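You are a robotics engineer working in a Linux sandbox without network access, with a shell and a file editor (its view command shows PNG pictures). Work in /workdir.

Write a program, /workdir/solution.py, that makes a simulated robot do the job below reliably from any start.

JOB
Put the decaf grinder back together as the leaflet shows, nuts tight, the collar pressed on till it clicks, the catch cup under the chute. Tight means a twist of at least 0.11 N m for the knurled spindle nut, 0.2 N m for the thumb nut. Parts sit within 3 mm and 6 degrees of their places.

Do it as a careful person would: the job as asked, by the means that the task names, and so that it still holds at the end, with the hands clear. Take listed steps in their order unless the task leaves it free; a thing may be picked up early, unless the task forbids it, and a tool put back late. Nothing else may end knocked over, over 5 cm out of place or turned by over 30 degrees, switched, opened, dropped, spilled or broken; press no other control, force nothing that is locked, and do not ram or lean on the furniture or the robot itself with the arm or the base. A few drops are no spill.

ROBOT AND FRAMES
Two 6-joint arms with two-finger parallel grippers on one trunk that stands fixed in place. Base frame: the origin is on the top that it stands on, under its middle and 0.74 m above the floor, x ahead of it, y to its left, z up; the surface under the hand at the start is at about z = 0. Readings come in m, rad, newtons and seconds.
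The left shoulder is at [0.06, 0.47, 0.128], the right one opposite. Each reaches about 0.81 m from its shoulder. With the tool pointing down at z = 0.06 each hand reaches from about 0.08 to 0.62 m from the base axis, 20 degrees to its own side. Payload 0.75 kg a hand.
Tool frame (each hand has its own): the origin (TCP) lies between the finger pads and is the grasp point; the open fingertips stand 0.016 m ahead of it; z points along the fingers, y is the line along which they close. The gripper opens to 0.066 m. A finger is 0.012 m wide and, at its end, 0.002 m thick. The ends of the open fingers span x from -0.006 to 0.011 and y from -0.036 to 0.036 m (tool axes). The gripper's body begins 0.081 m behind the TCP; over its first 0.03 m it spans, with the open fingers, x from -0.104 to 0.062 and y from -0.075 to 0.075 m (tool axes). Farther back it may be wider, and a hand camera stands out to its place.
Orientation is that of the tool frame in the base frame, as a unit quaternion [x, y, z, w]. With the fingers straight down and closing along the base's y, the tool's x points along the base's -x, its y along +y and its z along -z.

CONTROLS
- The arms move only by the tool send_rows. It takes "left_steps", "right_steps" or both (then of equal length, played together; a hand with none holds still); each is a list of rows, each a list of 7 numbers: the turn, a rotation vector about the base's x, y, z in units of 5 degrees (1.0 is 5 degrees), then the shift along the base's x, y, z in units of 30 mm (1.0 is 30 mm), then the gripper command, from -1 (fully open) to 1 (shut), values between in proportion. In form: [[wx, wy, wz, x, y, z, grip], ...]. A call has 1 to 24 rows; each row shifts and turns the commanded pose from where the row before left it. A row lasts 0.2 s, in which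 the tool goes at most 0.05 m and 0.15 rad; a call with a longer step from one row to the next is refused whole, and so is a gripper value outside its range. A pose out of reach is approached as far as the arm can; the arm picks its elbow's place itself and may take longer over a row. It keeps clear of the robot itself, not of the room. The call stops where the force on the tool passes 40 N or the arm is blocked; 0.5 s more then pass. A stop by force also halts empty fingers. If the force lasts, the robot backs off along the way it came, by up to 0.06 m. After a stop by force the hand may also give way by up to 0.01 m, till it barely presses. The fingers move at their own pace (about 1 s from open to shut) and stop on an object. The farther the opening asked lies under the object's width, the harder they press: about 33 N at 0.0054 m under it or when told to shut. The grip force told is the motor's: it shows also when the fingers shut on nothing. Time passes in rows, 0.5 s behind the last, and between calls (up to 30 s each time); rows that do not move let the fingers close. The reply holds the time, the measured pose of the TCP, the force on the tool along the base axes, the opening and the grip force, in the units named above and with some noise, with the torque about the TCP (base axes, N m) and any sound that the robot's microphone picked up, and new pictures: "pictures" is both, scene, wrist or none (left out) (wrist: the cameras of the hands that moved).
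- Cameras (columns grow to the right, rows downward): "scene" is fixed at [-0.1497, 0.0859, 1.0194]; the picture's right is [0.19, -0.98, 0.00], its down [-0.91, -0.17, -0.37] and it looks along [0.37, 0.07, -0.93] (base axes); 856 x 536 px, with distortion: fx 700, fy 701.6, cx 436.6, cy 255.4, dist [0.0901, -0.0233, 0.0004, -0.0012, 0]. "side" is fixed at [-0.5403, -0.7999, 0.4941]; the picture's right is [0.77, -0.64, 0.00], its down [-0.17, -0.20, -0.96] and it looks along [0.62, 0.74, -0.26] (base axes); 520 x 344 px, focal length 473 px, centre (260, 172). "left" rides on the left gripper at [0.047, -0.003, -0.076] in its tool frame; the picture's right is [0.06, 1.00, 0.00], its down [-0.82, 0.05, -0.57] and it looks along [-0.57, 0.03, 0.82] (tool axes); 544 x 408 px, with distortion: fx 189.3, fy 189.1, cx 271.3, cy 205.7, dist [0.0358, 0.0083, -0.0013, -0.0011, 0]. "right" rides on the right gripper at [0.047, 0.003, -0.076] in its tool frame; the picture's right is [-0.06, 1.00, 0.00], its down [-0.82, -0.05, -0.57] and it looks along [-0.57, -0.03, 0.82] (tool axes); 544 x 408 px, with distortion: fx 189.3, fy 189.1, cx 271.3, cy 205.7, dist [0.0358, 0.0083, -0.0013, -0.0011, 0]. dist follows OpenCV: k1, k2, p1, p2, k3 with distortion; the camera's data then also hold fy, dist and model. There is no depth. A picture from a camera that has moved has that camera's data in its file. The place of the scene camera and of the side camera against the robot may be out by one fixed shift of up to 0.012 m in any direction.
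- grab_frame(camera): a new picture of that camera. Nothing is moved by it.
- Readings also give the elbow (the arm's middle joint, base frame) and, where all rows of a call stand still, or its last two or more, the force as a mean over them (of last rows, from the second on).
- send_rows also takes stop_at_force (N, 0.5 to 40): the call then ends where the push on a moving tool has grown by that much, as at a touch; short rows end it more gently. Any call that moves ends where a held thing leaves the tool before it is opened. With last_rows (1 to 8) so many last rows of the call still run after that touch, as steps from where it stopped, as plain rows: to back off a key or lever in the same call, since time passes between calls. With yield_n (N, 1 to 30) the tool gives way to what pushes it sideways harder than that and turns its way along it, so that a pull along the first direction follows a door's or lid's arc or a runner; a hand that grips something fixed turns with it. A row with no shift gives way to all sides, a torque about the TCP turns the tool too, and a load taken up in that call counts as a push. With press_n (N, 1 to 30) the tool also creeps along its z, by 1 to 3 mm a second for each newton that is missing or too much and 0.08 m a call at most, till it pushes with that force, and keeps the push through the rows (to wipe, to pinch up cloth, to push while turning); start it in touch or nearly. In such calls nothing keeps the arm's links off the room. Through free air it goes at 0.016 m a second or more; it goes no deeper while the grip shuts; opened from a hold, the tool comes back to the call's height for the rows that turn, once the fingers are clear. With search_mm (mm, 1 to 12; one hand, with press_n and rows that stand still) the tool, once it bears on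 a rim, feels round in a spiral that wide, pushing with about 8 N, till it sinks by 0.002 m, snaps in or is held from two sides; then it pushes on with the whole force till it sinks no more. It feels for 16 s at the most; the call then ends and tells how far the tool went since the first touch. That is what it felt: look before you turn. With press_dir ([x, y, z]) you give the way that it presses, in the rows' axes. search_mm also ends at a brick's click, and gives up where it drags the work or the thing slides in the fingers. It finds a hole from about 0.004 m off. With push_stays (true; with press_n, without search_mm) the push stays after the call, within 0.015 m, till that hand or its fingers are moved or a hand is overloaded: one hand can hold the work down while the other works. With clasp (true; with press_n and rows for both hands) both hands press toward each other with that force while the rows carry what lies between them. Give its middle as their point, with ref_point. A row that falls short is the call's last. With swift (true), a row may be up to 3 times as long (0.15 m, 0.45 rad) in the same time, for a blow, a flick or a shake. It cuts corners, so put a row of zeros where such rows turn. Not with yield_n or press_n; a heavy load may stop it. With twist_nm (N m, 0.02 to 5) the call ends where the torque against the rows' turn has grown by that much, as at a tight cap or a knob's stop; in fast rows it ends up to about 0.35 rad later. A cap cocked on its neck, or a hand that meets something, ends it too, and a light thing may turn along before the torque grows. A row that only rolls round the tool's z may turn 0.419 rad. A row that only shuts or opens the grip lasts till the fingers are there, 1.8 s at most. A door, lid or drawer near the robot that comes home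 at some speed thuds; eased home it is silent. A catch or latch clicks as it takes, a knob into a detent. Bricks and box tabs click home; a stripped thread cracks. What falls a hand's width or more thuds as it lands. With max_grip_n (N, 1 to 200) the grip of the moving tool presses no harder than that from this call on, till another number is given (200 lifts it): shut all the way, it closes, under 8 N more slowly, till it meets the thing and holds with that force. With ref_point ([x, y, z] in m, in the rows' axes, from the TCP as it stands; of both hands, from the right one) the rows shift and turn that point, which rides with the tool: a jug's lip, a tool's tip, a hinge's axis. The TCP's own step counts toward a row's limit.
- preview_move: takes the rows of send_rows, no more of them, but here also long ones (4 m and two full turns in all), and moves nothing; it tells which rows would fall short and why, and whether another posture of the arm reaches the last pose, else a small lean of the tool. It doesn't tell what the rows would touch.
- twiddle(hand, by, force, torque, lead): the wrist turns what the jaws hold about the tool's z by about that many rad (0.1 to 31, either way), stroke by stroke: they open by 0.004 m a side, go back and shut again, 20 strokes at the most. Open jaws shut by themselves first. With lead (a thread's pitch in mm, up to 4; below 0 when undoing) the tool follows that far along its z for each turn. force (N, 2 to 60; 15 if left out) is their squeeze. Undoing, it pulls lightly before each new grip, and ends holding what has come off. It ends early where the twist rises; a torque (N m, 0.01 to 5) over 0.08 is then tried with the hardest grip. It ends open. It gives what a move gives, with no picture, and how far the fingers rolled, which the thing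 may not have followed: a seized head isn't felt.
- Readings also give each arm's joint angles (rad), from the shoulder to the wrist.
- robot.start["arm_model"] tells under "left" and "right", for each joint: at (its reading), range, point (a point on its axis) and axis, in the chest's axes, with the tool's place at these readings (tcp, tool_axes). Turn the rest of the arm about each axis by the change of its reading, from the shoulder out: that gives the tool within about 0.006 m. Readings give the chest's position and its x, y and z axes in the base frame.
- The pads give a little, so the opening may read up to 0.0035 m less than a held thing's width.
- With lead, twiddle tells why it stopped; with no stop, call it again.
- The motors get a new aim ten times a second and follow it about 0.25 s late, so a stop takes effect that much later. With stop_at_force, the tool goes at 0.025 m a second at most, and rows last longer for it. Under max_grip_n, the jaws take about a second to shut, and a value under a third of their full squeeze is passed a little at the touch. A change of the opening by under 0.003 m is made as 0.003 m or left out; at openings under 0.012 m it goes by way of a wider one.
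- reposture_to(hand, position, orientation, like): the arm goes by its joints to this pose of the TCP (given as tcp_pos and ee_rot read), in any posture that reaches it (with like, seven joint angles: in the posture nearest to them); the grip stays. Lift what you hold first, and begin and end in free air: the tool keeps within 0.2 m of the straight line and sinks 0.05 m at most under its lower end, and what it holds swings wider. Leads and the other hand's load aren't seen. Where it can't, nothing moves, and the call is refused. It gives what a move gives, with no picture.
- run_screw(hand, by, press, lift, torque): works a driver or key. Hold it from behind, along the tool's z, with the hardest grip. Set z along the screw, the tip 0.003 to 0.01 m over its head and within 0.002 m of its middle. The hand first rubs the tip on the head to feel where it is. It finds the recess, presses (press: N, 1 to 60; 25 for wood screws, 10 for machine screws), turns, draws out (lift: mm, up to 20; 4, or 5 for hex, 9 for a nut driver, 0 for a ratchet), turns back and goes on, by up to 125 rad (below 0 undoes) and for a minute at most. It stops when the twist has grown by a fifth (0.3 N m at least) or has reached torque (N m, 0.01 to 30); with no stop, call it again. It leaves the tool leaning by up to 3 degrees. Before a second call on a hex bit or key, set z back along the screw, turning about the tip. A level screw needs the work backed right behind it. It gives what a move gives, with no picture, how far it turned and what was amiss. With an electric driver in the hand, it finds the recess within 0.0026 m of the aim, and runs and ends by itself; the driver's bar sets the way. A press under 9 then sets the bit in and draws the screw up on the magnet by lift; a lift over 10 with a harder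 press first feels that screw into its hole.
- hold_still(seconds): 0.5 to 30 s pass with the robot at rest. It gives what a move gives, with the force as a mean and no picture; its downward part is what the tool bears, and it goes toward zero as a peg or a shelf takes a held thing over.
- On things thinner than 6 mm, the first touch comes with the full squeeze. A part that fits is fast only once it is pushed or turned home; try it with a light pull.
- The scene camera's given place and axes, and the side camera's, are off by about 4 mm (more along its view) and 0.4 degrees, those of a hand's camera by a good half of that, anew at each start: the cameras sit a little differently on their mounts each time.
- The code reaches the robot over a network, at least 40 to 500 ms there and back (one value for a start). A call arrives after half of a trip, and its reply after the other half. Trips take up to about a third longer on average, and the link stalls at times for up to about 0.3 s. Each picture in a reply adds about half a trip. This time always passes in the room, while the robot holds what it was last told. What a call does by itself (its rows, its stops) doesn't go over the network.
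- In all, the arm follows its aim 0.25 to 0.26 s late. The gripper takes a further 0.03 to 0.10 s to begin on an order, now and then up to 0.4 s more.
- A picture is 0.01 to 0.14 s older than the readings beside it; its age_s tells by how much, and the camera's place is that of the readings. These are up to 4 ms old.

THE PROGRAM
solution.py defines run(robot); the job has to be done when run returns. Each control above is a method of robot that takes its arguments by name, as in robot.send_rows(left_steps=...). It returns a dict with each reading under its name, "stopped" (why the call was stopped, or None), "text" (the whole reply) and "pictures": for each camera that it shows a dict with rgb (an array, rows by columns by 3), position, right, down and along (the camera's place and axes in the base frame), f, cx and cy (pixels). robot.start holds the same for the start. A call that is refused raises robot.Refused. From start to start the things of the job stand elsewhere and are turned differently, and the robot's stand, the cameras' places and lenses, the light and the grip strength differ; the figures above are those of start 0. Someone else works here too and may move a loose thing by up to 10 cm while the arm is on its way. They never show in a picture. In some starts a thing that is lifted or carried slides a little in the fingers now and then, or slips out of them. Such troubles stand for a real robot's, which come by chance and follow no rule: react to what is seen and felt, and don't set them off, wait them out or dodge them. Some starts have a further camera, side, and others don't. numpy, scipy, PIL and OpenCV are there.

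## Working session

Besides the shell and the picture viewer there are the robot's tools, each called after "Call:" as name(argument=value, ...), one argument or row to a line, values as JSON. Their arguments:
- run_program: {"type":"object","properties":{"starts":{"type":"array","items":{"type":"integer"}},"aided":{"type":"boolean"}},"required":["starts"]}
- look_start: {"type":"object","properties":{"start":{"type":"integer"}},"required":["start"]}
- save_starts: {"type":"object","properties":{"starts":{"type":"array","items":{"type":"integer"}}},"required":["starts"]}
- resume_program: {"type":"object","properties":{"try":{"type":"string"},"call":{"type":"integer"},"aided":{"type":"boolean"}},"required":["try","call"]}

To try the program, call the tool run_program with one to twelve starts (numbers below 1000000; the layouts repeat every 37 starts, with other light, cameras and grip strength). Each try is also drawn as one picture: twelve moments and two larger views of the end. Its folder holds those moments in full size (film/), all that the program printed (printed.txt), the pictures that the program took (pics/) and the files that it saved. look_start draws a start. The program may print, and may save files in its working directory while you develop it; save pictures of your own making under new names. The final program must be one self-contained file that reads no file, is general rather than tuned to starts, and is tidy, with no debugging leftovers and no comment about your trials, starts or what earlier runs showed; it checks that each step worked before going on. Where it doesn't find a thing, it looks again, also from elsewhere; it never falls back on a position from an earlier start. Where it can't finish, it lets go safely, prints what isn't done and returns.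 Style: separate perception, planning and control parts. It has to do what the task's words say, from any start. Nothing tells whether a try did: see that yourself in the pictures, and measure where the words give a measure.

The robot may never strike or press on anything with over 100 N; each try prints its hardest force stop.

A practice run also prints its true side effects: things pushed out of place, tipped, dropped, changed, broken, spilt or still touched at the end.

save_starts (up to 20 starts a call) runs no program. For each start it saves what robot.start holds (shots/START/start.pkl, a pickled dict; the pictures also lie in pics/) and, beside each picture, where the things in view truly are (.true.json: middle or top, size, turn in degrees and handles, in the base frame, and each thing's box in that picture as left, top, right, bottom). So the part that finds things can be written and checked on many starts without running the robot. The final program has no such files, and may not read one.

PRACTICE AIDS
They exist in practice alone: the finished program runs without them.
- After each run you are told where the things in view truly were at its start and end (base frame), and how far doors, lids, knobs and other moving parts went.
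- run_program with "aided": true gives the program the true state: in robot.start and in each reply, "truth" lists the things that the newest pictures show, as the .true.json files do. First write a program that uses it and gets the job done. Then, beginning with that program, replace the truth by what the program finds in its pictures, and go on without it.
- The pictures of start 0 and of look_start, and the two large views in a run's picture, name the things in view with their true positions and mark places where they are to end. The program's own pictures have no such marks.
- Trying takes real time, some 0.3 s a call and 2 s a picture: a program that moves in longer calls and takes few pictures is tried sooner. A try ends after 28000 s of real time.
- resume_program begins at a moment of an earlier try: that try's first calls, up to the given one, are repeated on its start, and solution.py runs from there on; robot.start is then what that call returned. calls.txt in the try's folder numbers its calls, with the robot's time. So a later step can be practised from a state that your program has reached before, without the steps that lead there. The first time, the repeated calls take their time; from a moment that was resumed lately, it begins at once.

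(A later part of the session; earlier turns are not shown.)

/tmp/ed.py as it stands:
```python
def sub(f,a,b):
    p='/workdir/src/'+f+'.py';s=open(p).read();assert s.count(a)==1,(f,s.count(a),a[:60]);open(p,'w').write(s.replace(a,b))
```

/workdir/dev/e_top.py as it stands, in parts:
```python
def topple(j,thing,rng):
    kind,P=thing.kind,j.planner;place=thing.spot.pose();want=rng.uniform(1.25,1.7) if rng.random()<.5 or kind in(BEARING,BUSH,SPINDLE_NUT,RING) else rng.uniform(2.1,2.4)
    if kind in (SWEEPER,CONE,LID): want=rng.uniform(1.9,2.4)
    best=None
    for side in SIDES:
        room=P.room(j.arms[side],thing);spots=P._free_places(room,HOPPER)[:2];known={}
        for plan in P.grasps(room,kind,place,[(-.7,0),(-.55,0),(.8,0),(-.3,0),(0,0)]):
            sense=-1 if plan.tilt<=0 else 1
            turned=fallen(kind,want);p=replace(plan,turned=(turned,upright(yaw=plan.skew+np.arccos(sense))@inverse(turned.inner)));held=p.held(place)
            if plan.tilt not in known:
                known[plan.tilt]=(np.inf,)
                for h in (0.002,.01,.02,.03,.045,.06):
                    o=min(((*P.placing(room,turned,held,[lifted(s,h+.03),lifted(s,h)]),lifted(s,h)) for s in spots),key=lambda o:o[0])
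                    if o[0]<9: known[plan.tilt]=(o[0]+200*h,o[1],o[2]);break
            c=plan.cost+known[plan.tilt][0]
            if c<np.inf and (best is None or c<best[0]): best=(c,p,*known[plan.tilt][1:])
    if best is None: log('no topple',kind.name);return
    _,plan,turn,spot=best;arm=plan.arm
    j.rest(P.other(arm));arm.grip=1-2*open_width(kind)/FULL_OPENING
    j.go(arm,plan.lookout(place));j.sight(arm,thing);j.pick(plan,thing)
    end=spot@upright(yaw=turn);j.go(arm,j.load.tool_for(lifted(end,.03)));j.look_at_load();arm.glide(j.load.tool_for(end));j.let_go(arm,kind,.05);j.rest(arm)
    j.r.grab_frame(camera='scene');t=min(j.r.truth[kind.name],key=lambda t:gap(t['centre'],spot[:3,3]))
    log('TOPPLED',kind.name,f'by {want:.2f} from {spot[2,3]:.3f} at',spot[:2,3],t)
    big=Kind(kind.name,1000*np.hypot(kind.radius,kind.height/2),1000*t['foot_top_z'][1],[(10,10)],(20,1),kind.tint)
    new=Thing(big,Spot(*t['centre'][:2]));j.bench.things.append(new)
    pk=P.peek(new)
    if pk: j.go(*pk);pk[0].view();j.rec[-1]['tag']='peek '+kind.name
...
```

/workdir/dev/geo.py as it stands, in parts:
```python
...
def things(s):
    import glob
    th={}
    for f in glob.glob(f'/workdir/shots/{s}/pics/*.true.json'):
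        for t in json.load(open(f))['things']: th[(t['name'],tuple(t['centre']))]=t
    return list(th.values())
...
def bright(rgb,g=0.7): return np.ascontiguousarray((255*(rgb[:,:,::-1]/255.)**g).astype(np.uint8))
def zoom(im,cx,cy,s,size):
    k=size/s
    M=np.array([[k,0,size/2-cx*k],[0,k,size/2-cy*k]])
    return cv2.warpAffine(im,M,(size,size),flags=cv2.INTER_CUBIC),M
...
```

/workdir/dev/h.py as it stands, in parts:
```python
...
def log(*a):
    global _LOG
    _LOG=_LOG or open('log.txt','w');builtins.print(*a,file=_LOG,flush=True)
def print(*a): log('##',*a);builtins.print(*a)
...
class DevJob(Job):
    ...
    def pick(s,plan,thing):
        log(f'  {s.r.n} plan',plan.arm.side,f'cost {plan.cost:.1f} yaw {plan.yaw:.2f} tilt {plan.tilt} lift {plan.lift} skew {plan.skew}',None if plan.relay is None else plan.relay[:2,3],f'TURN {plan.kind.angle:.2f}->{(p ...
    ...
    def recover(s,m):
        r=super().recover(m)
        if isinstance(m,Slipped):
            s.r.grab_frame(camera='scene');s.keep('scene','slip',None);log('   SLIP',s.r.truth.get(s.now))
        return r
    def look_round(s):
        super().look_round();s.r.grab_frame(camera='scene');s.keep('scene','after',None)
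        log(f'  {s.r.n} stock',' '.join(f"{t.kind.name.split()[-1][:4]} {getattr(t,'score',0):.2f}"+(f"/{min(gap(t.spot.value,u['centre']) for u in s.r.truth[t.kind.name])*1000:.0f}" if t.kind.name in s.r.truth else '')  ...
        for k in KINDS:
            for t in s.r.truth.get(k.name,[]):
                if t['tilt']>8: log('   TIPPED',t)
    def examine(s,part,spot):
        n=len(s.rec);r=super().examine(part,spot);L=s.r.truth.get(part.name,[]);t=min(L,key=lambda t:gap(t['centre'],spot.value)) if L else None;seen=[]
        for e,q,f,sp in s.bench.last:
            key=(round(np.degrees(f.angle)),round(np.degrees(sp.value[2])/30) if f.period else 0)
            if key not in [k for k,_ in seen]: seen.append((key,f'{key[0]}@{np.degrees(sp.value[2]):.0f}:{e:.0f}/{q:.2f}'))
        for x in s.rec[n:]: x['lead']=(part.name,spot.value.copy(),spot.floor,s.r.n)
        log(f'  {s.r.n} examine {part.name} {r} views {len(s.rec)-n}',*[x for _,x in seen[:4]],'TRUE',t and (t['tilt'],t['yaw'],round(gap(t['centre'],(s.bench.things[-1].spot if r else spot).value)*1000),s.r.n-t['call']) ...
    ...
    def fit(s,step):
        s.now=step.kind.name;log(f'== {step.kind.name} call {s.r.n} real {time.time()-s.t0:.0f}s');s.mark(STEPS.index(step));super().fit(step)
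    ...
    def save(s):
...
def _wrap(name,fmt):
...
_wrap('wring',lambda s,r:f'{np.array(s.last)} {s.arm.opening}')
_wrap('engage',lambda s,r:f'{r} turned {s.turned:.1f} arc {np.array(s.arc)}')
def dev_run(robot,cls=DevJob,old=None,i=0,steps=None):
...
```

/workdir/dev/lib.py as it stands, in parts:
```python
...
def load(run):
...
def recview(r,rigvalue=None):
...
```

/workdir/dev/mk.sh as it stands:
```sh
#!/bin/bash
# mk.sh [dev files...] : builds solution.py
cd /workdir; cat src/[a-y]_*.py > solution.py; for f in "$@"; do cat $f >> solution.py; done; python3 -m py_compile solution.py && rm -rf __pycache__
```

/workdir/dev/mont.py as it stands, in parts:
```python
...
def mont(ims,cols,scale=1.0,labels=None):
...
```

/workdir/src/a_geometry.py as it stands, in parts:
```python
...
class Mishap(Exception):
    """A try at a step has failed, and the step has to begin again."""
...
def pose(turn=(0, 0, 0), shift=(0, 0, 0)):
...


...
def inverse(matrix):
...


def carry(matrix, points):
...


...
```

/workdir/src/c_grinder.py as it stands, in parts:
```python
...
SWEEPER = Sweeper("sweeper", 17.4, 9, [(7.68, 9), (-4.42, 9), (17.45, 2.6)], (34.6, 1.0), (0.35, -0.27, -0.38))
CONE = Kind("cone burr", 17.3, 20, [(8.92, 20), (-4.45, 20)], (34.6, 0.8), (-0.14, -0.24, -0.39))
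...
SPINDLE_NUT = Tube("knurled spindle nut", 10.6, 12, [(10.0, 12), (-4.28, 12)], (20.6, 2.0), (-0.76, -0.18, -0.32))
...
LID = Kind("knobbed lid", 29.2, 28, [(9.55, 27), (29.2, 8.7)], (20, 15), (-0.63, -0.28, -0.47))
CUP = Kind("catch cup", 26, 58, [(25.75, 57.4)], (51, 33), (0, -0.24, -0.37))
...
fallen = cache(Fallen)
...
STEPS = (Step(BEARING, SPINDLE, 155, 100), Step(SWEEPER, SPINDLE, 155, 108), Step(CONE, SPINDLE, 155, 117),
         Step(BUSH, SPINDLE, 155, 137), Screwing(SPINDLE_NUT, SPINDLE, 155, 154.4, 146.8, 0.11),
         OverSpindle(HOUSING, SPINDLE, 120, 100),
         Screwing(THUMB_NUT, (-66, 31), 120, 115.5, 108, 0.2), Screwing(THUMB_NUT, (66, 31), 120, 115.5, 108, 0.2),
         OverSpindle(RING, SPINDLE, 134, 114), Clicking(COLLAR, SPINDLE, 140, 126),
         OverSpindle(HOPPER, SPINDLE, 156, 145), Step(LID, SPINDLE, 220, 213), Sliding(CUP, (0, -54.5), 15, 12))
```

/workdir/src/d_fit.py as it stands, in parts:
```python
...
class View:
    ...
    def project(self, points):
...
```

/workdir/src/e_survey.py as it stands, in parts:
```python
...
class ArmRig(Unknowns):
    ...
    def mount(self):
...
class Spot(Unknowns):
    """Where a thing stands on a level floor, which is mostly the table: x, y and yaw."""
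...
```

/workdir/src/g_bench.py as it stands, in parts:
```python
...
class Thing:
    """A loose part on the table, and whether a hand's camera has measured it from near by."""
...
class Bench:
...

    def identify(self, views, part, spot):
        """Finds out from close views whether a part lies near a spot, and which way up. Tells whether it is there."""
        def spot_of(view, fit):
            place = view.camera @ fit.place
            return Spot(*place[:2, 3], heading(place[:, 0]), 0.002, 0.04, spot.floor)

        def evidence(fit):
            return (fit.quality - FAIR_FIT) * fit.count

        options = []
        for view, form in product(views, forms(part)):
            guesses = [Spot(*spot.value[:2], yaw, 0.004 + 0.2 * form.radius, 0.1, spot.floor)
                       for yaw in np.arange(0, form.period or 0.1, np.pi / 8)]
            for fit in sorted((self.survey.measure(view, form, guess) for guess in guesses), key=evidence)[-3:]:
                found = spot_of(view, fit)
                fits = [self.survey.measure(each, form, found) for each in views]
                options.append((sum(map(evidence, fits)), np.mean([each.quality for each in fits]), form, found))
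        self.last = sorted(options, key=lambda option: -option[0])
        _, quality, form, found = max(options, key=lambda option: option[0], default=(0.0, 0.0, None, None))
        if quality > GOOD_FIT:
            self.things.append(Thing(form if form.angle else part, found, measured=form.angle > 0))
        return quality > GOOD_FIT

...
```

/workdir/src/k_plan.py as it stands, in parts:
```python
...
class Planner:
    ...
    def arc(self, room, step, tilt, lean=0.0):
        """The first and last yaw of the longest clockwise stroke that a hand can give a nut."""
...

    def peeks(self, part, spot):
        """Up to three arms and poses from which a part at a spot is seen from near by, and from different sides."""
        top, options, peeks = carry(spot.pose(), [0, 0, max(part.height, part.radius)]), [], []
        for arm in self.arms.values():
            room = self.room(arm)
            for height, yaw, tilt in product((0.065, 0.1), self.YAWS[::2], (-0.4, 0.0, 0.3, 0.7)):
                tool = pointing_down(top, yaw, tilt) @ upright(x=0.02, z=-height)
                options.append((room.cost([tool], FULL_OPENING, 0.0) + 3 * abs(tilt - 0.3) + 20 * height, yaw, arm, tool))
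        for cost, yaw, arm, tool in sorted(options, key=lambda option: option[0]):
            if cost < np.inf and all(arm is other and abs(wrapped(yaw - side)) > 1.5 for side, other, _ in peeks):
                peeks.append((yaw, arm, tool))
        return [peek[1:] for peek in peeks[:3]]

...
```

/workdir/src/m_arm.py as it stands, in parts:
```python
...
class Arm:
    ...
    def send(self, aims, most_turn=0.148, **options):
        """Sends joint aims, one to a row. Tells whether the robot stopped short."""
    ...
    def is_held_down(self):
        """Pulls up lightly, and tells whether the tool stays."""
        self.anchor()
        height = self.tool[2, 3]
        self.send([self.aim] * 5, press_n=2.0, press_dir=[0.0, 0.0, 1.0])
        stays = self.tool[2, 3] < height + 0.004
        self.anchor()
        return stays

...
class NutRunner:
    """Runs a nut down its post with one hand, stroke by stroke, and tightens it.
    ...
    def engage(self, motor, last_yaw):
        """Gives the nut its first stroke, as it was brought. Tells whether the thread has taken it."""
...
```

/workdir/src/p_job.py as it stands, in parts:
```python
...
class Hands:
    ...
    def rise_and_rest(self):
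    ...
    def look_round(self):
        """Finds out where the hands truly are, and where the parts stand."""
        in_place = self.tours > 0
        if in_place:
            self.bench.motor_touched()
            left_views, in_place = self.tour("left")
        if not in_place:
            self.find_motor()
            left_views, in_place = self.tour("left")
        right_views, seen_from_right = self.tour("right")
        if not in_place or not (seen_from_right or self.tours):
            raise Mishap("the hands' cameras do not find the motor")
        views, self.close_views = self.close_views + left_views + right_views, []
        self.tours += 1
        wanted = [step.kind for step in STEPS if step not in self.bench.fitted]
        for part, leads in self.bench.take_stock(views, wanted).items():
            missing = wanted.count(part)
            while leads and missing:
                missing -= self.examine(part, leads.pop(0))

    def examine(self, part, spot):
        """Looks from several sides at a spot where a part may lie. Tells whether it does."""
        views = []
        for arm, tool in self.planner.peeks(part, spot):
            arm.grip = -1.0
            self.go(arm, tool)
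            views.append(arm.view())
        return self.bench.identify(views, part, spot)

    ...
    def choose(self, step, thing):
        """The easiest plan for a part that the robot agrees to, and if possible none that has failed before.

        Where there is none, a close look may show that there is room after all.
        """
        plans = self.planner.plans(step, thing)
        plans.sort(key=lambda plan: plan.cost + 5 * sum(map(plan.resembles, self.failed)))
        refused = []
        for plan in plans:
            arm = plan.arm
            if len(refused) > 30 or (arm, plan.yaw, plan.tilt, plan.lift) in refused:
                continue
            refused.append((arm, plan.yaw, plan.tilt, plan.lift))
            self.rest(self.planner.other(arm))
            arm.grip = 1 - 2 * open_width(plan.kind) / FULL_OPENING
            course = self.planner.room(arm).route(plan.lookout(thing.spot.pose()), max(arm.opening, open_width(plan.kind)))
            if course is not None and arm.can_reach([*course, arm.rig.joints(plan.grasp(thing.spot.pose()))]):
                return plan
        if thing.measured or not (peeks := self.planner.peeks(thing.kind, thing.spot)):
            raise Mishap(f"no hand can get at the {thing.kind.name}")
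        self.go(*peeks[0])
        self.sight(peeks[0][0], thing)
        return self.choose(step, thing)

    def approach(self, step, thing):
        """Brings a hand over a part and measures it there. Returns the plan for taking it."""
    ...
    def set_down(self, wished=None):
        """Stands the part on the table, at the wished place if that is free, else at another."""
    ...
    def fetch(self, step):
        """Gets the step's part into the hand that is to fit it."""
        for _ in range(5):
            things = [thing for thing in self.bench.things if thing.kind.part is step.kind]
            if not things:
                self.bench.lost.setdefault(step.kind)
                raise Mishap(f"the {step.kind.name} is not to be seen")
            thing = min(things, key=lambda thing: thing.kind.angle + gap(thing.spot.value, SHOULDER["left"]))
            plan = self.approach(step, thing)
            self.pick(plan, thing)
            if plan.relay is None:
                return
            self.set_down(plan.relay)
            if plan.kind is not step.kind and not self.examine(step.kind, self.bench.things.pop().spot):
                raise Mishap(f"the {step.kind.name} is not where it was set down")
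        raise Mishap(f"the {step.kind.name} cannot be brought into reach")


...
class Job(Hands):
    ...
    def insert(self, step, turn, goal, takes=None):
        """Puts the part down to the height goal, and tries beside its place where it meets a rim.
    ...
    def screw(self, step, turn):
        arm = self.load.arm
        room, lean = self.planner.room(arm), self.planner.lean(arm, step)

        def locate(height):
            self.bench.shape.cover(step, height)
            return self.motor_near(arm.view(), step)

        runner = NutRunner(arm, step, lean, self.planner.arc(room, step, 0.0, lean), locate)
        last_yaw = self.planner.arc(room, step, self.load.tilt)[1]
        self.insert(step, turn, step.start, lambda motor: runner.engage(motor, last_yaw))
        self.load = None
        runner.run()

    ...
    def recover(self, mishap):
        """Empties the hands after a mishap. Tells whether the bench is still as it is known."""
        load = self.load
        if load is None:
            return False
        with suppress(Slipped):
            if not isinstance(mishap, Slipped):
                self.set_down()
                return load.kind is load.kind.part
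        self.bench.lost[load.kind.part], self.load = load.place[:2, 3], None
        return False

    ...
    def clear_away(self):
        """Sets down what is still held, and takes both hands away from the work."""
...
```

```bash
cd /workdir; grep -vE "load q|preview|motor q" runs/040_start32/log.txt | cut -c1-190
```

```text
== brass bearing call 2 real 2s
  46 stock hous 0.69 burr 0.66 burr 0.63 cup 0.55 hopp 0.54 nut 0.52 nut 0.46 swee 0.44 bush 0.42 lid 0.41 coll 0.39 bear 0.32 nut 0.21 13 of 13
  50 plan left cost 3.3 yaw -0.26 tilt -0.2 lift 0.0 skew -0.262 None  at [ 99.61 -50.63   0.  ] []
  64 close_on failed
  101 lower True foot 98.6 goal 100.0 F [ 6.2 -4.5 17.1]
  104 fitted 
== sweeper call 104 real 202s
  111 plan left cost 0.8 yaw -1.41 tilt 0.0 lift 0.0 skew 0.0 None  at [ 144.53  242.35 1733.33] []
  154 lower True foot 107.9 goal 108.0 F [-1.2 -2.6 13.6]
  157 fitted 
== cone burr call 157 real 295s
  160 plan left cost 1.0 yaw -0.52 tilt 0.0 lift 0.0 skew -0.524 None  at [271.68 350.64   0.  ] []
  191 lower True foot 117.5 goal 117.0 F [ 1.4 -0.4 16.3]
  194 fitted 
== red bush call 194 real 369s
  197 plan left cost 2.6 yaw -0.52 tilt -0.2 lift 0.0 skew -0.524 None  at [115.15  19.24   0.  ] []
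  221 lower False foot 150.7 goal 137.0 F [ 5.3 -5.3  0.5]
  241 lower True foot 136.0 goal 137.0 F [ 4.9 -4.3 11.6]
  244 fitted 
== knurled spindle nut call 244 real 448s
  247 plan left cost 1.1 yaw -1.31 tilt 0.0 lift 0.0 skew -1.309 None  at [154.13  93.11   0.  ] []
  265 lower True foot 156.2 goal 154.4 F [ 6.1 -4.2 14.7]
   269 engage True turned 3.2 arc [ 1.93 -3.47] 26s
   277 stroke 8.6 twist 0.06 False 10s
   283 stroke 14.0 twist 0.02 False 21s
   292 stroke 19.4 twist 0.02 False 13s
   302 stroke 24.8 twist 0.03 False 14s
   307 stroke 30.1 twist 0.02 False 24s
   312 stroke 35.5 twist 0.03 False 19s
   319 stroke 40.9 twist 0.03 False 32s
   324 stroke 46.3 twist 0.02 False 40s
   330 stroke 51.7 twist 0.02 False 28s
   341 stroke 57.1 twist 0.06 False 71s
Traceback (most recent call last):
  File "solution.py", line 2523, in dev_run_from
    for step in STEPS[:5]: j.fit(step)
                           ~~~~~^^^^^^
  File "solution.py", line 2481, in fit
    s.now=step.kind.name;log(f'== {step.kind.name} call {s.r.n} real {time.time()-s.t0:.0f}s');s.mark(STEPS.index(step));super().fit(step)
                                                                                                                         ~~~~~~~~~~~^^^^^^
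  File "solution.py", line 2376, in fit
    self.put_in_place(step)
    ~~~~~~~~~~~~~~~~~^^^^^^
  File "solution.py", line 2479, in put_in_place
    super().put_in_place(step);log(f'  {s.r.n} fitted',s.tru(step.kind,carry(s.bench.motor.pose(),[*step.place,0])))
    ~~~~~~~~~~~~~~~~~~~~^^^^^^
  File "solution.py", line 2345, in put_in_place
    self.screw(step, turn)
    ~~~~~~~~~~^^^^^^^^^^^^
  File "solution.py", line 2295, in screw
    runner.run()
    ~~~~~~~~~~^^
  File "solution.py", line 1948, in run
    raise Stuck(f"the {step.kind.name} does not get tight")
<run_path>.Stuck: the knurled spindle nut does not get tight

## calls 344 real 906s
```

```bash
cd /workdir; export OMP_NUM_THREADS=1 OPENBLAS_NUM_THREADS=1; cat dev/c4.py; python3 - <<'E'
import pickle,numpy as np
np.set_printoptions(precision=1,suppress=True,linewidth=200)
D=pickle.load(open('/workdir/runs/040_start32/rec.pkl','rb'))
for n,k,kw,r in D['trace']:
    if r.get('stopped') and 'torque' not in r['stopped']: print(n,k,r['stopped'],r['left_tcp_pos'],r['right_tcp_pos'])
print([ (n,r['left_tcp_pos'],r['right_tcp_pos']) for n,k,kw,r in D['trace'][:8] if 'left_tcp_pos' in r and k=='send_rows'])
for n,k,kw,r in D['trace']:
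    if 258<=n<=278 and 'left_tcp_pos' in r: print(n,k,{a:b for a,b in kw.items() if 'steps' not in a and a not in('pictures','like','orientation','position')},np.array(r['left_tcp_pos'])*1000,r['left_wrist_force'],r['left_opening'],r.get('heard',''))
E
grep -n -i "force\|knock\|tipp" runs/040_start32/printed.txt | head; ls runs/040_start32
```

```text
from lib import *
run=sys.argv[1];a,b=map(int,sys.argv[2:4]);h='left'
D=pickle.load(open(f'/workdir/runs/{run}/rec.pkl','rb'));rig=ArmRig(h);rig.value=D['rigs'][h];M=inverse(upright(*D['spot'][:2],yaw=D['spot'][2]))
for n,k,kw,r in D['trace']:
    if a<=n<=b and k=='send_rows':
        q=backward(h,pose(Rotation.from_quat(r[h+'_ee_rot']).as_rotvec(),r[h+'_tcp_pos']));T=M@rig.tool(q);g=r.get('lag',{}).get('goal')
        print(n,(T[:3,3]*1000).round(),'q',q,'goal',None if g is None else ((M@rig.tool(g))[:3,3]*1000).round(),r[h+'_opening'],(r['stopped'] or '')[:20])
[(4, [0.3824, 0.1654, 0.2701], [0.2072, -0.3335, 0.2692]), (6, [0.3897, 0.1526, 0.2696], [0.2072, -0.3335, 0.2692]), (8, [0.4101, 0.2052, 0.2208], [0.2071, -0.3335, 0.2693])]
258 send_rows {} [381.3 157.3 182.3] [0.5, -1.5, 4.0] 0.019 
260 send_rows {} [381.3 157.7 176.8] [-4.5, 4.4, -1.3] 0.019 
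261 send_rows {} [380.6 157.  176.4] [1.2, 0.1, 3.9] 0.019 
262 send_rows {} [380.6 156.7 176.2] [-0.6, 0.4, 3.4] 0.019 
263 send_rows {} [380.5 156.7 174.9] [4.8, -4.4, 12.1] 0.019 
264 send_rows {} [380.6 156.6 174.8] [6.1, -4.2, 14.7] 0.019 
266 send_rows {'twist_nm': 0.15} [379.6 156.8 170. ] [-1.2, 1.3, 0.6] 0.019 
267 reposture_to {'hand': 'left'} [379.7 156.8 171.1] [-5.5, 5.0, -5.0] 0.019 
268 send_rows {'press_n': 2.0, 'press_dir': [0.0, 0.0, 1.0]} [379.9 156.5 173.5] [-3.7, 2.8, -5.0] 0.019 
269 reposture_to {'hand': 'left'} [380.  156.5 173.7] [1.5, -0.8, 0.4] 0.019 
270 send_rows {} [380.4 156.8 173.9] [-1.5, 2.7, -3.2] 0.031 
271 send_rows {} [380.4 156.2 174. ] [-2.3, 1.6, -2.8] 0.031 
273 send_rows {} [380.  155.9 171.6] [9.9, -9.6, 2.1] 0.031 
274 send_rows {} [379.3 157.  168.5] [9.7, -9.5, 2.4] 0.031 
275 send_rows {} [379.  157.3 167.3] [10.4, -9.7, 2.9] 0.031 
276 send_rows {} [379.6 158.  167.5] [10.7, -8.9, 3.1] 0.0198 
277 send_rows {'twist_nm': 0.15} [379.  157.8 167.5] [2.0, -2.8, -0.5] 0.0198 
278 send_rows {} [379.1 157.8 167.5] [-0.4, 0.1, 1.3] 0.0308 
calls.txt
film
film.png
log.txt
pics
printed.txt
rec.pkl
solution.py
```

```bash
cd /workdir; export OMP_NUM_THREADS=1 OPENBLAS_NUM_THREADS=1; python3 - <<'E'
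import pickle,numpy as np,glob,re
D=pickle.load(open('/workdir/runs/040_start32/rec.pkl','rb'))
print({r['stopped'][:60] for n,k,kw,r in D['trace'] if r.get('stopped')}, [r['truth'].get('knurled spindle nut') for r in D['rec'][-2:]])
for f in sorted(glob.glob('/workdir/runs/0[34][0135]_*/rec.pkl')):
    T=pickle.load(open(f,'rb'))['trace'];log=open(f.replace('rec.pkl','log.txt')).read().split('\n');out=[]
    for i,(n,k,kw,r) in enumerate(T):
        if kw.get('press_n')==2.0:
            z=lambda j:T[j][3]['left_tcp_pos'][2]*1000
            j=i-2
            while j>0 and 'twist_nm' in T[j][2]: j-=1
            while 'left_tcp_pos' not in T[j][3] or T[j][1]=='grab_frame': j-=1
            m=[k for k,l in enumerate(log) if re.match(rf'\s+{n+1} engage',l)]
            if not m: continue
            lo=[l for l in log[:m[0]] if ' lower ' in l][-1].split()
            out.append(f"{float(lo[4])-float(lo[6]):+.1f}/{z(i-2)-z(j):+.1f}/{z(i)-z(i-1):.1f}{'' if 'True' in log[m[0]] else 'F'}")
    print(f.split('/')[3][:3]+f.split('/')[3][9:].rjust(4),*out,end=' | ')
E
ls runs/040_start32/pics | tail -3
```

```text
set() [[{'name': 'knurled spindle nut', 'centre': [0.381, 0.157, 0.152], 'size': [0.021, 0.02, 0.012], 'yaw': 110.0, 'tilt': 180, 'foot_top_z': [0.146, 0.158], 'call': 315}], [{'name': 'knurled spindle nut', 'centre': [0.381, 0.157, 0.152], 'size': [0.021, 0.02, 0.012], 'yaw': -96.0, 'tilt': 180, 'foot_top_z': [0.146, 0.158], 'call': 333}]]
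030   0 -1.0/-0.7/0.1 -0.2/-1.2/0.1 +0.4/-0.9/0.1 | 030   1 -0.5/-1.0/0.1 +0.6/-2.6/0.2 +0.5/-0.9/0.2 | 030   2 +0.2/-0.6/0.2 -4.2/-5.9/0.1 +0.7/-1.5/0.1 | 030   3 +0.1/-0.7/0.1 +0.0/-1.1/0.1 +0.4/-1.2/0.2 | 030   4 +0.2/-0.4/0.0 -0.1/-0.8/0.1 +0.5/-1.3/0.0 | 030   5 +1.2/-1.7/0.0 +0.5/-1.0/0.1 +0.6/-0.9/0.1 | 030   6 -0.2/-0.5/0.1 -0.6/-1.5/0.1 +0.2/-1.1/0.4 | 030   8 -0.2/-0.6/0.1 +0.7/-1.3/0.2 +1.6/-1.4/0.1 | 031  10 | 031  11 +1.5/-1.0/0.0 +0.3/-1.6/0.1 -3.1/-2.0/0.1 | 031  12 | 031  13 +0.7/-0.5/0.1 +0.9/-0.8/0.1 +0.3/-4.9/0.1 | 031  15 +0.9/-0.5/0.1 +0.3/-1.2/0.1 | 031  16 +1.2/-0.8/0.1 -0.1/-1.8/0.1 +1.6/-1.2/0.1 | 031  17 | 031  27 -0.2/-1.0/0.1 +0.5/-1.3/0.1 -0.1/-1.1/0.1 | 031  35 +0.4/-0.4/0.1 +0.1/-1.1/0.1 +1.7/-3.1/1.1 | 031  36 +0.1/-0.9/0.1 +0.7/-0.7/0.0 +0.2/-1.4/0.1 | 031   7 -0.1/-0.4/0.1 -0.2/+0.6/0.3 -0.7/-1.2/0.1 | 031   9 +0.0/-0.5/0.1 -0.4/-3.3/0.1 +1.1/-0.8/0.1 | 033  49 -0.4/-1.1/0.0 +0.7/-2.0/0.1 +1.0/-2.2/0.1 | 033  50 +0.7/-0.5/0.1 -0.7/-1.5/0.0 -0.9/-5.1/0.2 | 033  52 -0.9/-0.5/0.2 -1.5/-2.4/0.1 | 033  53 +0.1/-0.8/0.1 -0.4/-1.7/0.0 +1.0/-1.6/0.0 | 033  62 | 033  72 +0.2/-0.4/0.0 -0.3/-1.3/0.2 -0.7/-5.4/0.2 | 035 125 -0.5/-1.1/0.0 -0.3/-1.2/0.1 -0.1/-1.4/0.5 | 035 129 -0.2/-0.9/0.2 +0.1/-1.1/0.1 +0.8/-1.6/0.1 | 035 130 -0.1/-0.7/0.1 +0.1/-1.3/0.1 +0.5/-0.9/0.0 | 035 131 -1.1/-0.7/0.0 -8.5/-0.4/0.6 | 035 132 -0.7/-0.4/0.1 -0.6/-1.7/0.1 +0.6/-1.4/0.0 | 035 133 +0.4/-0.3/0.1 +0.3/-0.8/0.1 +0.5/-1.1/0.2 | 035 134 -0.4/-0.7/0.2 -0.1/-1.3/0.0 +0.0/-1.4/0.1 | 035 135 -0.3/-0.6/0.1 +0.3/-1.2/0.1 +0.5/-1.3/0.0 | 035 136 -0.8/-0.7/0.1 +0.0/-1.4/0.1 -7.5/-1.9/2.1 | 035 137 -1.0/-0.7/0.0 +0.5/-1.2/0.1 +0.3/-1.3/0.1 | 035 139 | 035 140 -0.9/-0.8/0.1 -0.4/-1.1/0.2 +0.7/-0.7/0.0 | 040  32 +1.8/-4.8/2.4 | 858_left.png
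876_left.json
876_left.png
```

```bash
cd /workdir; export OMP_NUM_THREADS=1 OPENBLAS_NUM_THREADS=1; cat > dev/t11.py <<'E'
exec(open('/workdir/dev/lib.py').read())
ims=[];lab=[]
for run in ('040_start32','035_start130','035_start132'):
    D=load(run);R=[r for r in D['rec'] if r['held'] is not None and 'spindle' in r['tag']][:2]
    for r in R:
        v=recview(r);P=inverse(v.rig.mount())@r['held'];p=carry(P,[0,0,.008]);ims.append(zoom(bright(v.rgb,.4),*v.project(p),75,300)[0]);lab.append(run)
cv2.imwrite('/tmp/o.png',mont([ims[i] for i in (0,2,4,1,3,5)],3,1,[lab[i] for i in (0,2,4,1,3,5)]))
E
python3 dev/t11.py
```

```text
(no output)
```

View /tmp/o.png

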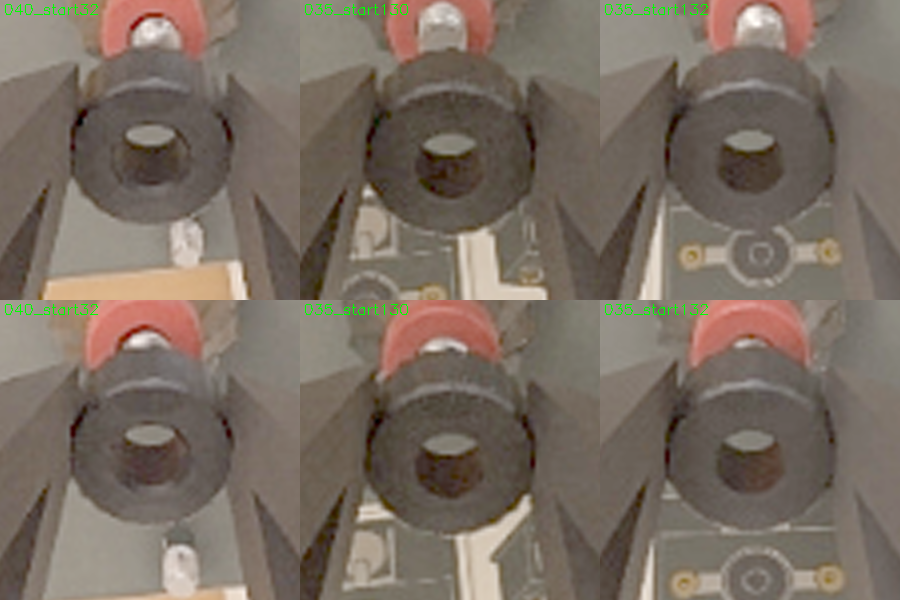

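```bash
cd /workdir; cat > /tmp/e5.py <<'E'
exec(open('/tmp/ed.py').read())
sub('m_arm','''        self.send([self.aim] * 5, press_n=2.0, press_dir=[0.0, 0.0, 1.0])
        stays = self.tool[2, 3] < height + 0.004
''','''        self.send([self.aim] * 12, press_n=2.5, press_dir=[0.0, 0.0, 1.0])
        stays = self.tool[2, 3] < height + 0.003
''')
sub('p_job','''        runner = NutRunner(arm, step, lean, self.planner.arc(room, step, 0.0, lean), locate)
        last_yaw = self.planner.arc(room, step, self.load.tilt)[1]
        self.insert(step, turn, step.start, lambda motor: runner.engage(motor, last_yaw))
''','''        def takes(motor):
            engaged.append(runner.engage(motor, last_yaw))
            if engaged == [False, False]:
                self.load.kind = fallen(step.kind, np.pi)
                raise Mishap(f"the thread does not take the {step.kind.name} this way up")
            return engaged[-1]

        runner = NutRunner(arm, step, lean, self.planner.arc(room, step, 0.0, lean), locate)
        last_yaw, engaged = self.planner.arc(room, step, self.load.tilt)[1], []
        self.insert(step, turn, step.start, takes)
''')
sub('p_job','''                return load.kind is load.kind.part
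''','''                if load.kind.period is None or load.kind is load.kind.part:
                    return True
''')
sub('p_job','''    def examine(self, part, spot):
        """Looks from several sides at a spot where a part may lie. Tells whether it does."""
        views = []
        for arm, tool in self.planner.peeks(part, spot):
''','''    def examine(self, thing):
        """Looks from several sides for a part that is thought to lie somewhere. Tells whether it does."""
        views = []
        for arm, tool in self.planner.peeks(thing):
''')
sub('p_job','self.bench.identify(views, part, spot)','self.bench.identify(views, thing)')
sub('p_job','self.examine(part, leads.pop(0))','self.examine(Thing(part, leads.pop(0)))')
sub('p_job','self.examine(step.kind, self.bench.things.pop().spot)','self.examine(self.bench.things.pop())')
sub('p_job','self.planner.peeks(thing.kind, thing.spot)','self.planner.peeks(thing)')
sub('k_plan','''    def peeks(self, part, spot):
        """Up to three arms and poses from which a part at a spot is seen from near by, and from different sides."""
        top, options, peeks = carry(spot.pose(), [0, 0, max(part.height, part.radius)]), [], []
''','''    def peeks(self, thing):
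        """Up to three poses of one arm from which it sees a part from near by, and from different sides."""
        part = thing.kind.part
        top, options, peeks = carry(thing.spot.pose(), [0, 0, max(part.height, part.radius)]), [], []
''')
sub('g_bench','''    def identify(self, views, part, spot):
        """Finds out from close views whether a part lies near a spot, and which way up. Tells whether it is there."""
''','''    def identify(self, views, thing):
        """Finds out from close views how a part lies. Tells whether it is there.

        One that was laid on its side still points about the same way.
        """
        part, spot = thing.kind.part, thing.spot
        span = np.pi / 2 if np.sin(thing.kind.angle) > 0.5 else np.pi

''')
sub('g_bench','''            guesses = [Spot(*spot.value[:2], yaw, 0.004 + 0.2 * form.radius, 0.1, spot.floor)
                       for yaw in np.arange(0, form.period or 0.1, np.pi / 8)]
''','''            guesses = [Spot(*spot.value[:2], spot.value[2] + turn, 0.004 + 0.2 * form.radius, 0.1, spot.floor)
                       for turn in (np.arange(-span, span, np.pi / 8) if form.period else [0.0])]
''')
p='/workdir/dev/h.py';s=open(p).read()
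s=s.replace("def examine(s,part,spot):\n        n=len(s.rec);r=super().examine(part,spot);","def examine(s,thing):\n        part,spot=thing.kind.part,thing.spot;n=len(s.rec);r=super().examine(thing);")
s=s.replace("_wrap('engage',lambda s,r:f'{r} turned","_wrap('engage',lambda s,r:f'{r} rise {1000*(s.arm.robot.trace[-2][3][\"left_tcp_pos\"][2]-s.arm.robot.trace[-3][3][\"left_tcp_pos\"][2]):.1f} turned")
open(p,'w').write(s)
E
python3 /tmp/e5.py; cat > dev/e_flip.py <<'E'
def run(robot):
    """turns some parts over on purpose, then does the job with them as lost parts"""
    j=DevJob(robot)
    try:
        j.rise_and_rest();j.look_round()
        for part in (SPINDLE_NUT,CUP,SWEEPER,LID,CONE):
            step=[s for s in STEPS if s.kind is part][0];j.now=part.name;j.failed=[];log('== flip',part.name,j.r.n)
            t=[t for t in j.bench.things if t.kind is part][0]
            try:
                if part in (SPINDLE_NUT,CUP):
                    t.kind=fallen(part,np.pi);plan=j.approach(step,t)
                    for k in range(3):
                        j.pick(plan,t);j.set_down(plan.relay);t=j.bench.things[-1]
                        if t.kind.angle<.5: break
                        if t.kind.angle<2: t.kind=fallen(part,np.pi/2)
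                        plan=j.approach(step,t)
                    t.kind=part
                else: topple(j,t,np.random.default_rng(1))
                j.bench.lost[part]=j.bench.things[-1].spot.value[:2]
            except Mishap as m: log('mishap',m);j.recover(m);j.bench.lost[part]=None
        j.clear_away();j.look_round()
        for step in STEPS: j.fit(step)
    except Exception: log(traceback.format_exc());print(traceback.format_exc()[-400:])
    j.clear_away();j.save()
E
sed '/^def run/,$d' dev/e_top.py | sed 's/j.go(arm,plan.lookout(place));j.sight(arm,thing);j.pick(plan,thing)/j.check_hold=lambda:None;j.go(arm,plan.lookout(place));j.sight(arm,thing);j.pick(plan,thing)/; s/j.let_go(arm,kind,.05);/j.let_go(arm,kind,.05);del j.check_hold;/' > /tmp/top.py; dev/mk.sh dev/h.py /tmp/top.py dev/e_flip.py
```

```text
(no output)
```

Call:
run_program(
  starts=[34,67],
  aided=true,
)

```text
start 34: the program crashed; ended at 344 s after 157 calls; force stops 0; side effects: gr sweeper is still touched; picture: runs/041_start34/film.png
truly, at the start (base frame, m): grinder motor middle [0.369, 0.15, 0.078], turned -84.0 degrees; brass bearing middle [0.362, 0.493, 0.004], turned 143.0 degrees; sweeper middle [0.381, 0.545, 0.005], turned 98.0 degrees; cone burr middle [0.227, 0.491, 0.01], turned 33.0 degrees; red bush middle [0.212, 0.326, 0.005], turned -64.0 degrees; burr housing middle [0.411, 0.379, 0.017], turned 81.0 degrees; ring burr middle [0.215, 0.211, 0.014], turned -140.0 degrees; bean hopper middle [0.447, -0.013, 0.038], turned 80.0 degrees; knobbed lid middle [0.359, -0.03, 0.014], turned 173.0 degrees; catch cup middle [0.126, 0.116, 0.029], turned -18.0 degrees; knurled spindle nut middle [0.251, 0.378, 0.006], turned 69.0 degrees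; thumb nut middle [0.505, -0.078, 0.007], turned -163.0 degrees; thumb nut middle [0.279, -0.059, 0.007], turned 104.0 degrees; grind collar middle [0.296, -0.132, 0.015], turned -70.0 degrees; tap handle middle [0.275, -0.43, 0.07], turned 90.0 degrees; tap handle middle [0.335, -0.43, 0.07], turned 90.0 degrees
truly, at the end (base frame, m): grinder motor middle [0.369, 0.15, 0.078], turned -84.0 degrees; brass bearing middle [0.362, 0.493, 0.004], turned 143.0 degrees; sweeper middle [0.336, 0.269, 0.202], turned 95.0 degrees; cone burr middle [0.227, 0.491, 0.01], turned 33.0 degrees; red bush middle [0.212, 0.326, 0.005], turned -64.0 degrees; burr housing middle [0.411, 0.379, 0.017], turned 81.0 degrees; ring burr middle [0.215, 0.211, 0.014], turned -140.0 degrees; bean hopper middle [0.447, -0.013, 0.038], turned 80.0 degrees; knobbed lid middle [0.359, -0.03, 0.014], turned 173.0 degrees; catch cup middle [0.048, 0.146, 0.029], turned -17.0 degrees; knurled spindle nut middle [0.158, 0.013, 0.01], turned -167.0 degrees; thumb nut middle [0.505, -0.078, 0.007], turned -163.0 degrees; thumb nut middle [0.279, -0.059, 0.007], turned 104.0 degrees; grind collar middle [0.296, -0.132, 0.015], turned -70.0 degrees; tap handle middle [0.275, -0.43, 0.07], turned 90.0 degrees; tap handle middle [0.335, -0.43, 0.07], turned 90.0 degrees
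.bench.lost[part]=None
                                        ~~~~~~~~~^^^
  File "solution.py", line 2476, in recover
    r=super().recover(m)
  File "solution.py", line 2378, in recover
    self.set_down()
    ~~~~~~~~~~~~~^^
  File "solution.py", line 2190, in set_down
    raise Stuck(f"there is no place to set the {kind.name} down")
<run_path>.Stuck: there is no place to set the sweeper down

Traceback (most recent call last):
  File "solution.py", line 2582, in run
    j.clear_away();j.save()
    ~~~~~~~~~~~~^^
  File "solution.py", line 2401, in clear_away
    self.recover(None)
    ~~~~~~~~~~~~^^^^^^
  File "solution.py", line 2476, in recover
    r=super().recover(m)
  File "solution.py", line 2378, in recover
    self.set_down()
    ~~~~~~~~~~~~~^^
  File "solution.py", line 2190, in set_down
    raise Stuck(f"there is no place to set the {kind.name} down")
<run_path>.Stuck: there is no place to set the sweeper down

start 67: the program ran to its end; ended at 509 s after 225 calls; force stops 0; side effects: none; picture: runs/041_start67/film.png
truly, at the start (base frame, m): grinder motor middle [0.312, 0.18, 0.078], turned 10.0 degrees; brass bearing middle [0.312, 0.393, 0.004], turned 140.0 degrees; sweeper middle [0.298, 0.569, 0.005], turned -59.0 degrees; cone burr middle [0.162, 0.124, 0.01], turned -164.0 degrees; red bush middle [0.072, 0.286, 0.005], turned 130.0 degrees; burr housing middle [0.394, 0.384, 0.017], turned -98.0 degrees; ring burr middle [0.115, 0.209, 0.014], turned -108.0 degrees; bean hopper middle [0.552, -0.007, 0.038], turned -157.0 degrees; knobbed lid middle [0.197, -0.044, 0.014], turned 167.0 degrees; catch cup middle [0.304, -0.206, 0.029], turned 65.0 degrees; knurled spindle nut middle [0.247, 0.42, 0.006],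 turned -6.0 degrees; thumb nut middle [0.214, -0.12, 0.007], turned -57.0 degrees; thumb nut middle [0.294, 0.319, 0.007], turned 35.0 degrees; grind collar middle [0.349, -0.005, 0.015], turned 102.0 degrees; tap handle middle [0.285, -0.38, 0.07], turned 90.0 degrees; tap handle middle [0.345, -0.38, 0.07], turned 90.0 degrees
truly, at the end (base frame, m): 
Traceback (most recent call last):
  File "solution.py", line 2576, in run
    else: topple(j,t,np.random.default_rng(1))
          ~~~~~~^^^^^^^^^^^^^^^^^^^^^^^^^^^^^^
  File "solution.py", line 2557, in topple
    pk=P.peek(new)
       ^^^^^^
AttributeError: 'Planner' object has no attribute 'peek'. Did you mean: 'peeks'?

calls 225 real 580s
```

```bash
cd /workdir; for r in $(ls -d runs/041*); do echo $r; grep -vE "load q|preview|motor q|TIPPED|stroke|lower True| fitted|stock" $r/log.txt | sed -E "s/ at \[.*//; s/\{'name.*'centre': (\[[^]]*\]).*'yaw'/\1 yaw/; s/lift 0.0 //" | cut -c1-150; done
```

```text
runs/041_start34
== flip knurled spindle nut 52
  56 plan left cost 7.8 yaw 1.31 tilt -0.75 skew 1.309 [0.22 0.09] TURN 3.14->1.39
  82 plan left cost 18.9 yaw 4.18 tilt 0.0 skew -3.142 [0.15 0.01] TURN 1.57->1.57
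  105 plan left cost 18.8 yaw 4.99 tilt 0.0 skew -3.142 [0.15 0.01] TURN 1.57->1.57
== flip catch cup 134
  137 sight q 0.01 [122. 114.   0.] [[0.048, 0.146, 0.029]]
mishap the catch cup is not where it was seen
== flip sweeper 137
  140 plan left cost 2.3 yaw 0.00 tilt -0.7 lift 0 skew 0.0 None 
   call 149 {'left hand out of reach, approached as far as the arm can': "row 7 (row 7: the arm would meet the robot's body; short by 0.028 m and 0.08
   call 152 {'left hand out of reach, approached as far as the arm can': "row 5 (row 5: the arm would meet the robot's body; short by 0.028 m and 0.08
   call 155 {'left hand out of reach, approached as far as the arm can': "row 5 (row 5: the arm would meet the robot's body; short by 0.025 m and 0.08
mishap the left arm finds no free route
Traceback (most recent call last):
  File "solution.py", line 2576, in run
    else: topple(j,t,np.random.default_rng(1))
          ~~~~~~^^^^^^^^^^^^^^^^^^^^^^^^^^^^^^
  File "solution.py", line 2552, in topple
    end=spot@upright(yaw=turn);j.go(arm,j.load.tool_for(lifted(end,.03)));j.look_at_load();arm.glide(j.load.tool_for(end));j.let_go(arm,kind,.05);del 
                               ~~~~^^^^^^^^^^^^^^^^^^^^^^^^^^^^^^^^^^^^^^
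  File "solution.py", line 2015, in go
    self.move(arm, tool)
    ~~~~~~~~~^^^^^^^^^^^
  File "solution.py", line 2007, in move
    raise Mishap(f"the {arm.side} arm finds no free route")
<run_path>.Mishap: the left arm finds no free route

During handling of the above exception, another exception occurred:

Traceback (most recent call last):
  File "solution.py", line 2578, in run
    except Mishap as m: log('mishap',m);j.recover(m);j.bench.lost[part]=None
                                        ~~~~~~~~~^^^
  File "solution.py", line 2476, in recover
    r=super().recover(m)
  File "solution.py", line 2378, in recover
    self.set_down()
    ~~~~~~~~~~~~~^^
  File "solution.py", line 2190, in set_down
    raise Stuck(f"there is no place to set the {kind.name} down")
<run_path>.Stuck: there is no place to set the sweeper down

## .bench.lost[part]=None
                                        ~~~~~~~~~^^^
  File "solution.py", line 2476, in recover
    r=super().recover(m)
  File "solution.py", line 2378, in recover
    self.set_down()
    ~~~~~~~~~~~~~^^
  File "solution.py", line 2190, in set_down
    raise Stuck(f"there is no place to set the {kind.name} down")
<run_path>.Stuck: there is no place to set the sweeper down

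runs/041_start67
== flip knurled spindle nut 48
  52 plan left cost 7.2 yaw 0.79 tilt -0.75 skew 0.785 [0.08 0.1 ] TURN 3.14->1.39
  81 plan left cost 22.4 yaw 5.73 tilt -0.65 skew -3.142 [0.17 0.04] TURN 1.57->1.57
  112 plan left cost 5.0 yaw 2.39 tilt -0.75 skew 0.0 [0.08 0.1 ] TURN 1.57->0.00
== flip catch cup 129
  134 plan right cost 3.8 yaw 0.26 tilt -0.75 skew 0.262 [0.15 0.04] TURN 3.14->1.29
  158 sight q 0.47 [ 164.12   38.02 2833.8 ] [[0.164, 0.036, 0.026]]
  158 plan left cost 18.2 yaw 5.98 tilt 0.0 skew -3.142 [0.34 0.49] TURN 1.57->1.57
  160 sight q 0.46 [ 164.12   37.9  2831.49] [[0.164, 0.036, 0.026]]
  181 sight q 0.46 [ 334.24  490.22 3136.93] [[0.336, 0.49, 0.026]]
  181 plan left cost 9.1 yaw 6.28 tilt 0.3 skew -3.142 [0.34 0.49] TURN 1.57->0.30
  183 sight q 0.48 [ 333.96  489.97 3135.09] [[0.336, 0.49, 0.026]]
== flip sweeper 202
  204 plan left cost 18.9 yaw 0.00 tilt -0.7 lift 0 skew 0.0 None 
TOPPLED sweeper by 1.97 from 0.030
Traceback (most recent call last):
  File "solution.py", line 2576, in run
    else: topple(j,t,np.random.default_rng(1))
          ~~~~~~^^^^^^^^^^^^^^^^^^^^^^^^^^^^^^
  File "solution.py", line 2557, in topple
    pk=P.peek(new)
       ^^^^^^
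AttributeError: 'Planner' object has no attribute 'peek'. Did you mean: 'peeks'?

## Traceback (most recent call last):
  File "solution.py", line 2576, in run
    else: topple(j,t,np.random.default_rng(1))
          ~~~~~~^^^^^^^^^^^^^^^^^^^^^^^^^^^^^^
  File "solution.py", line 2557, in topple
    pk=P.peek(new)
       ^^^^^^
AttributeError: 'Planner' object has no attribute 'peek'. Did you mean: 'peeks'?

## calls 225 real 580s
```

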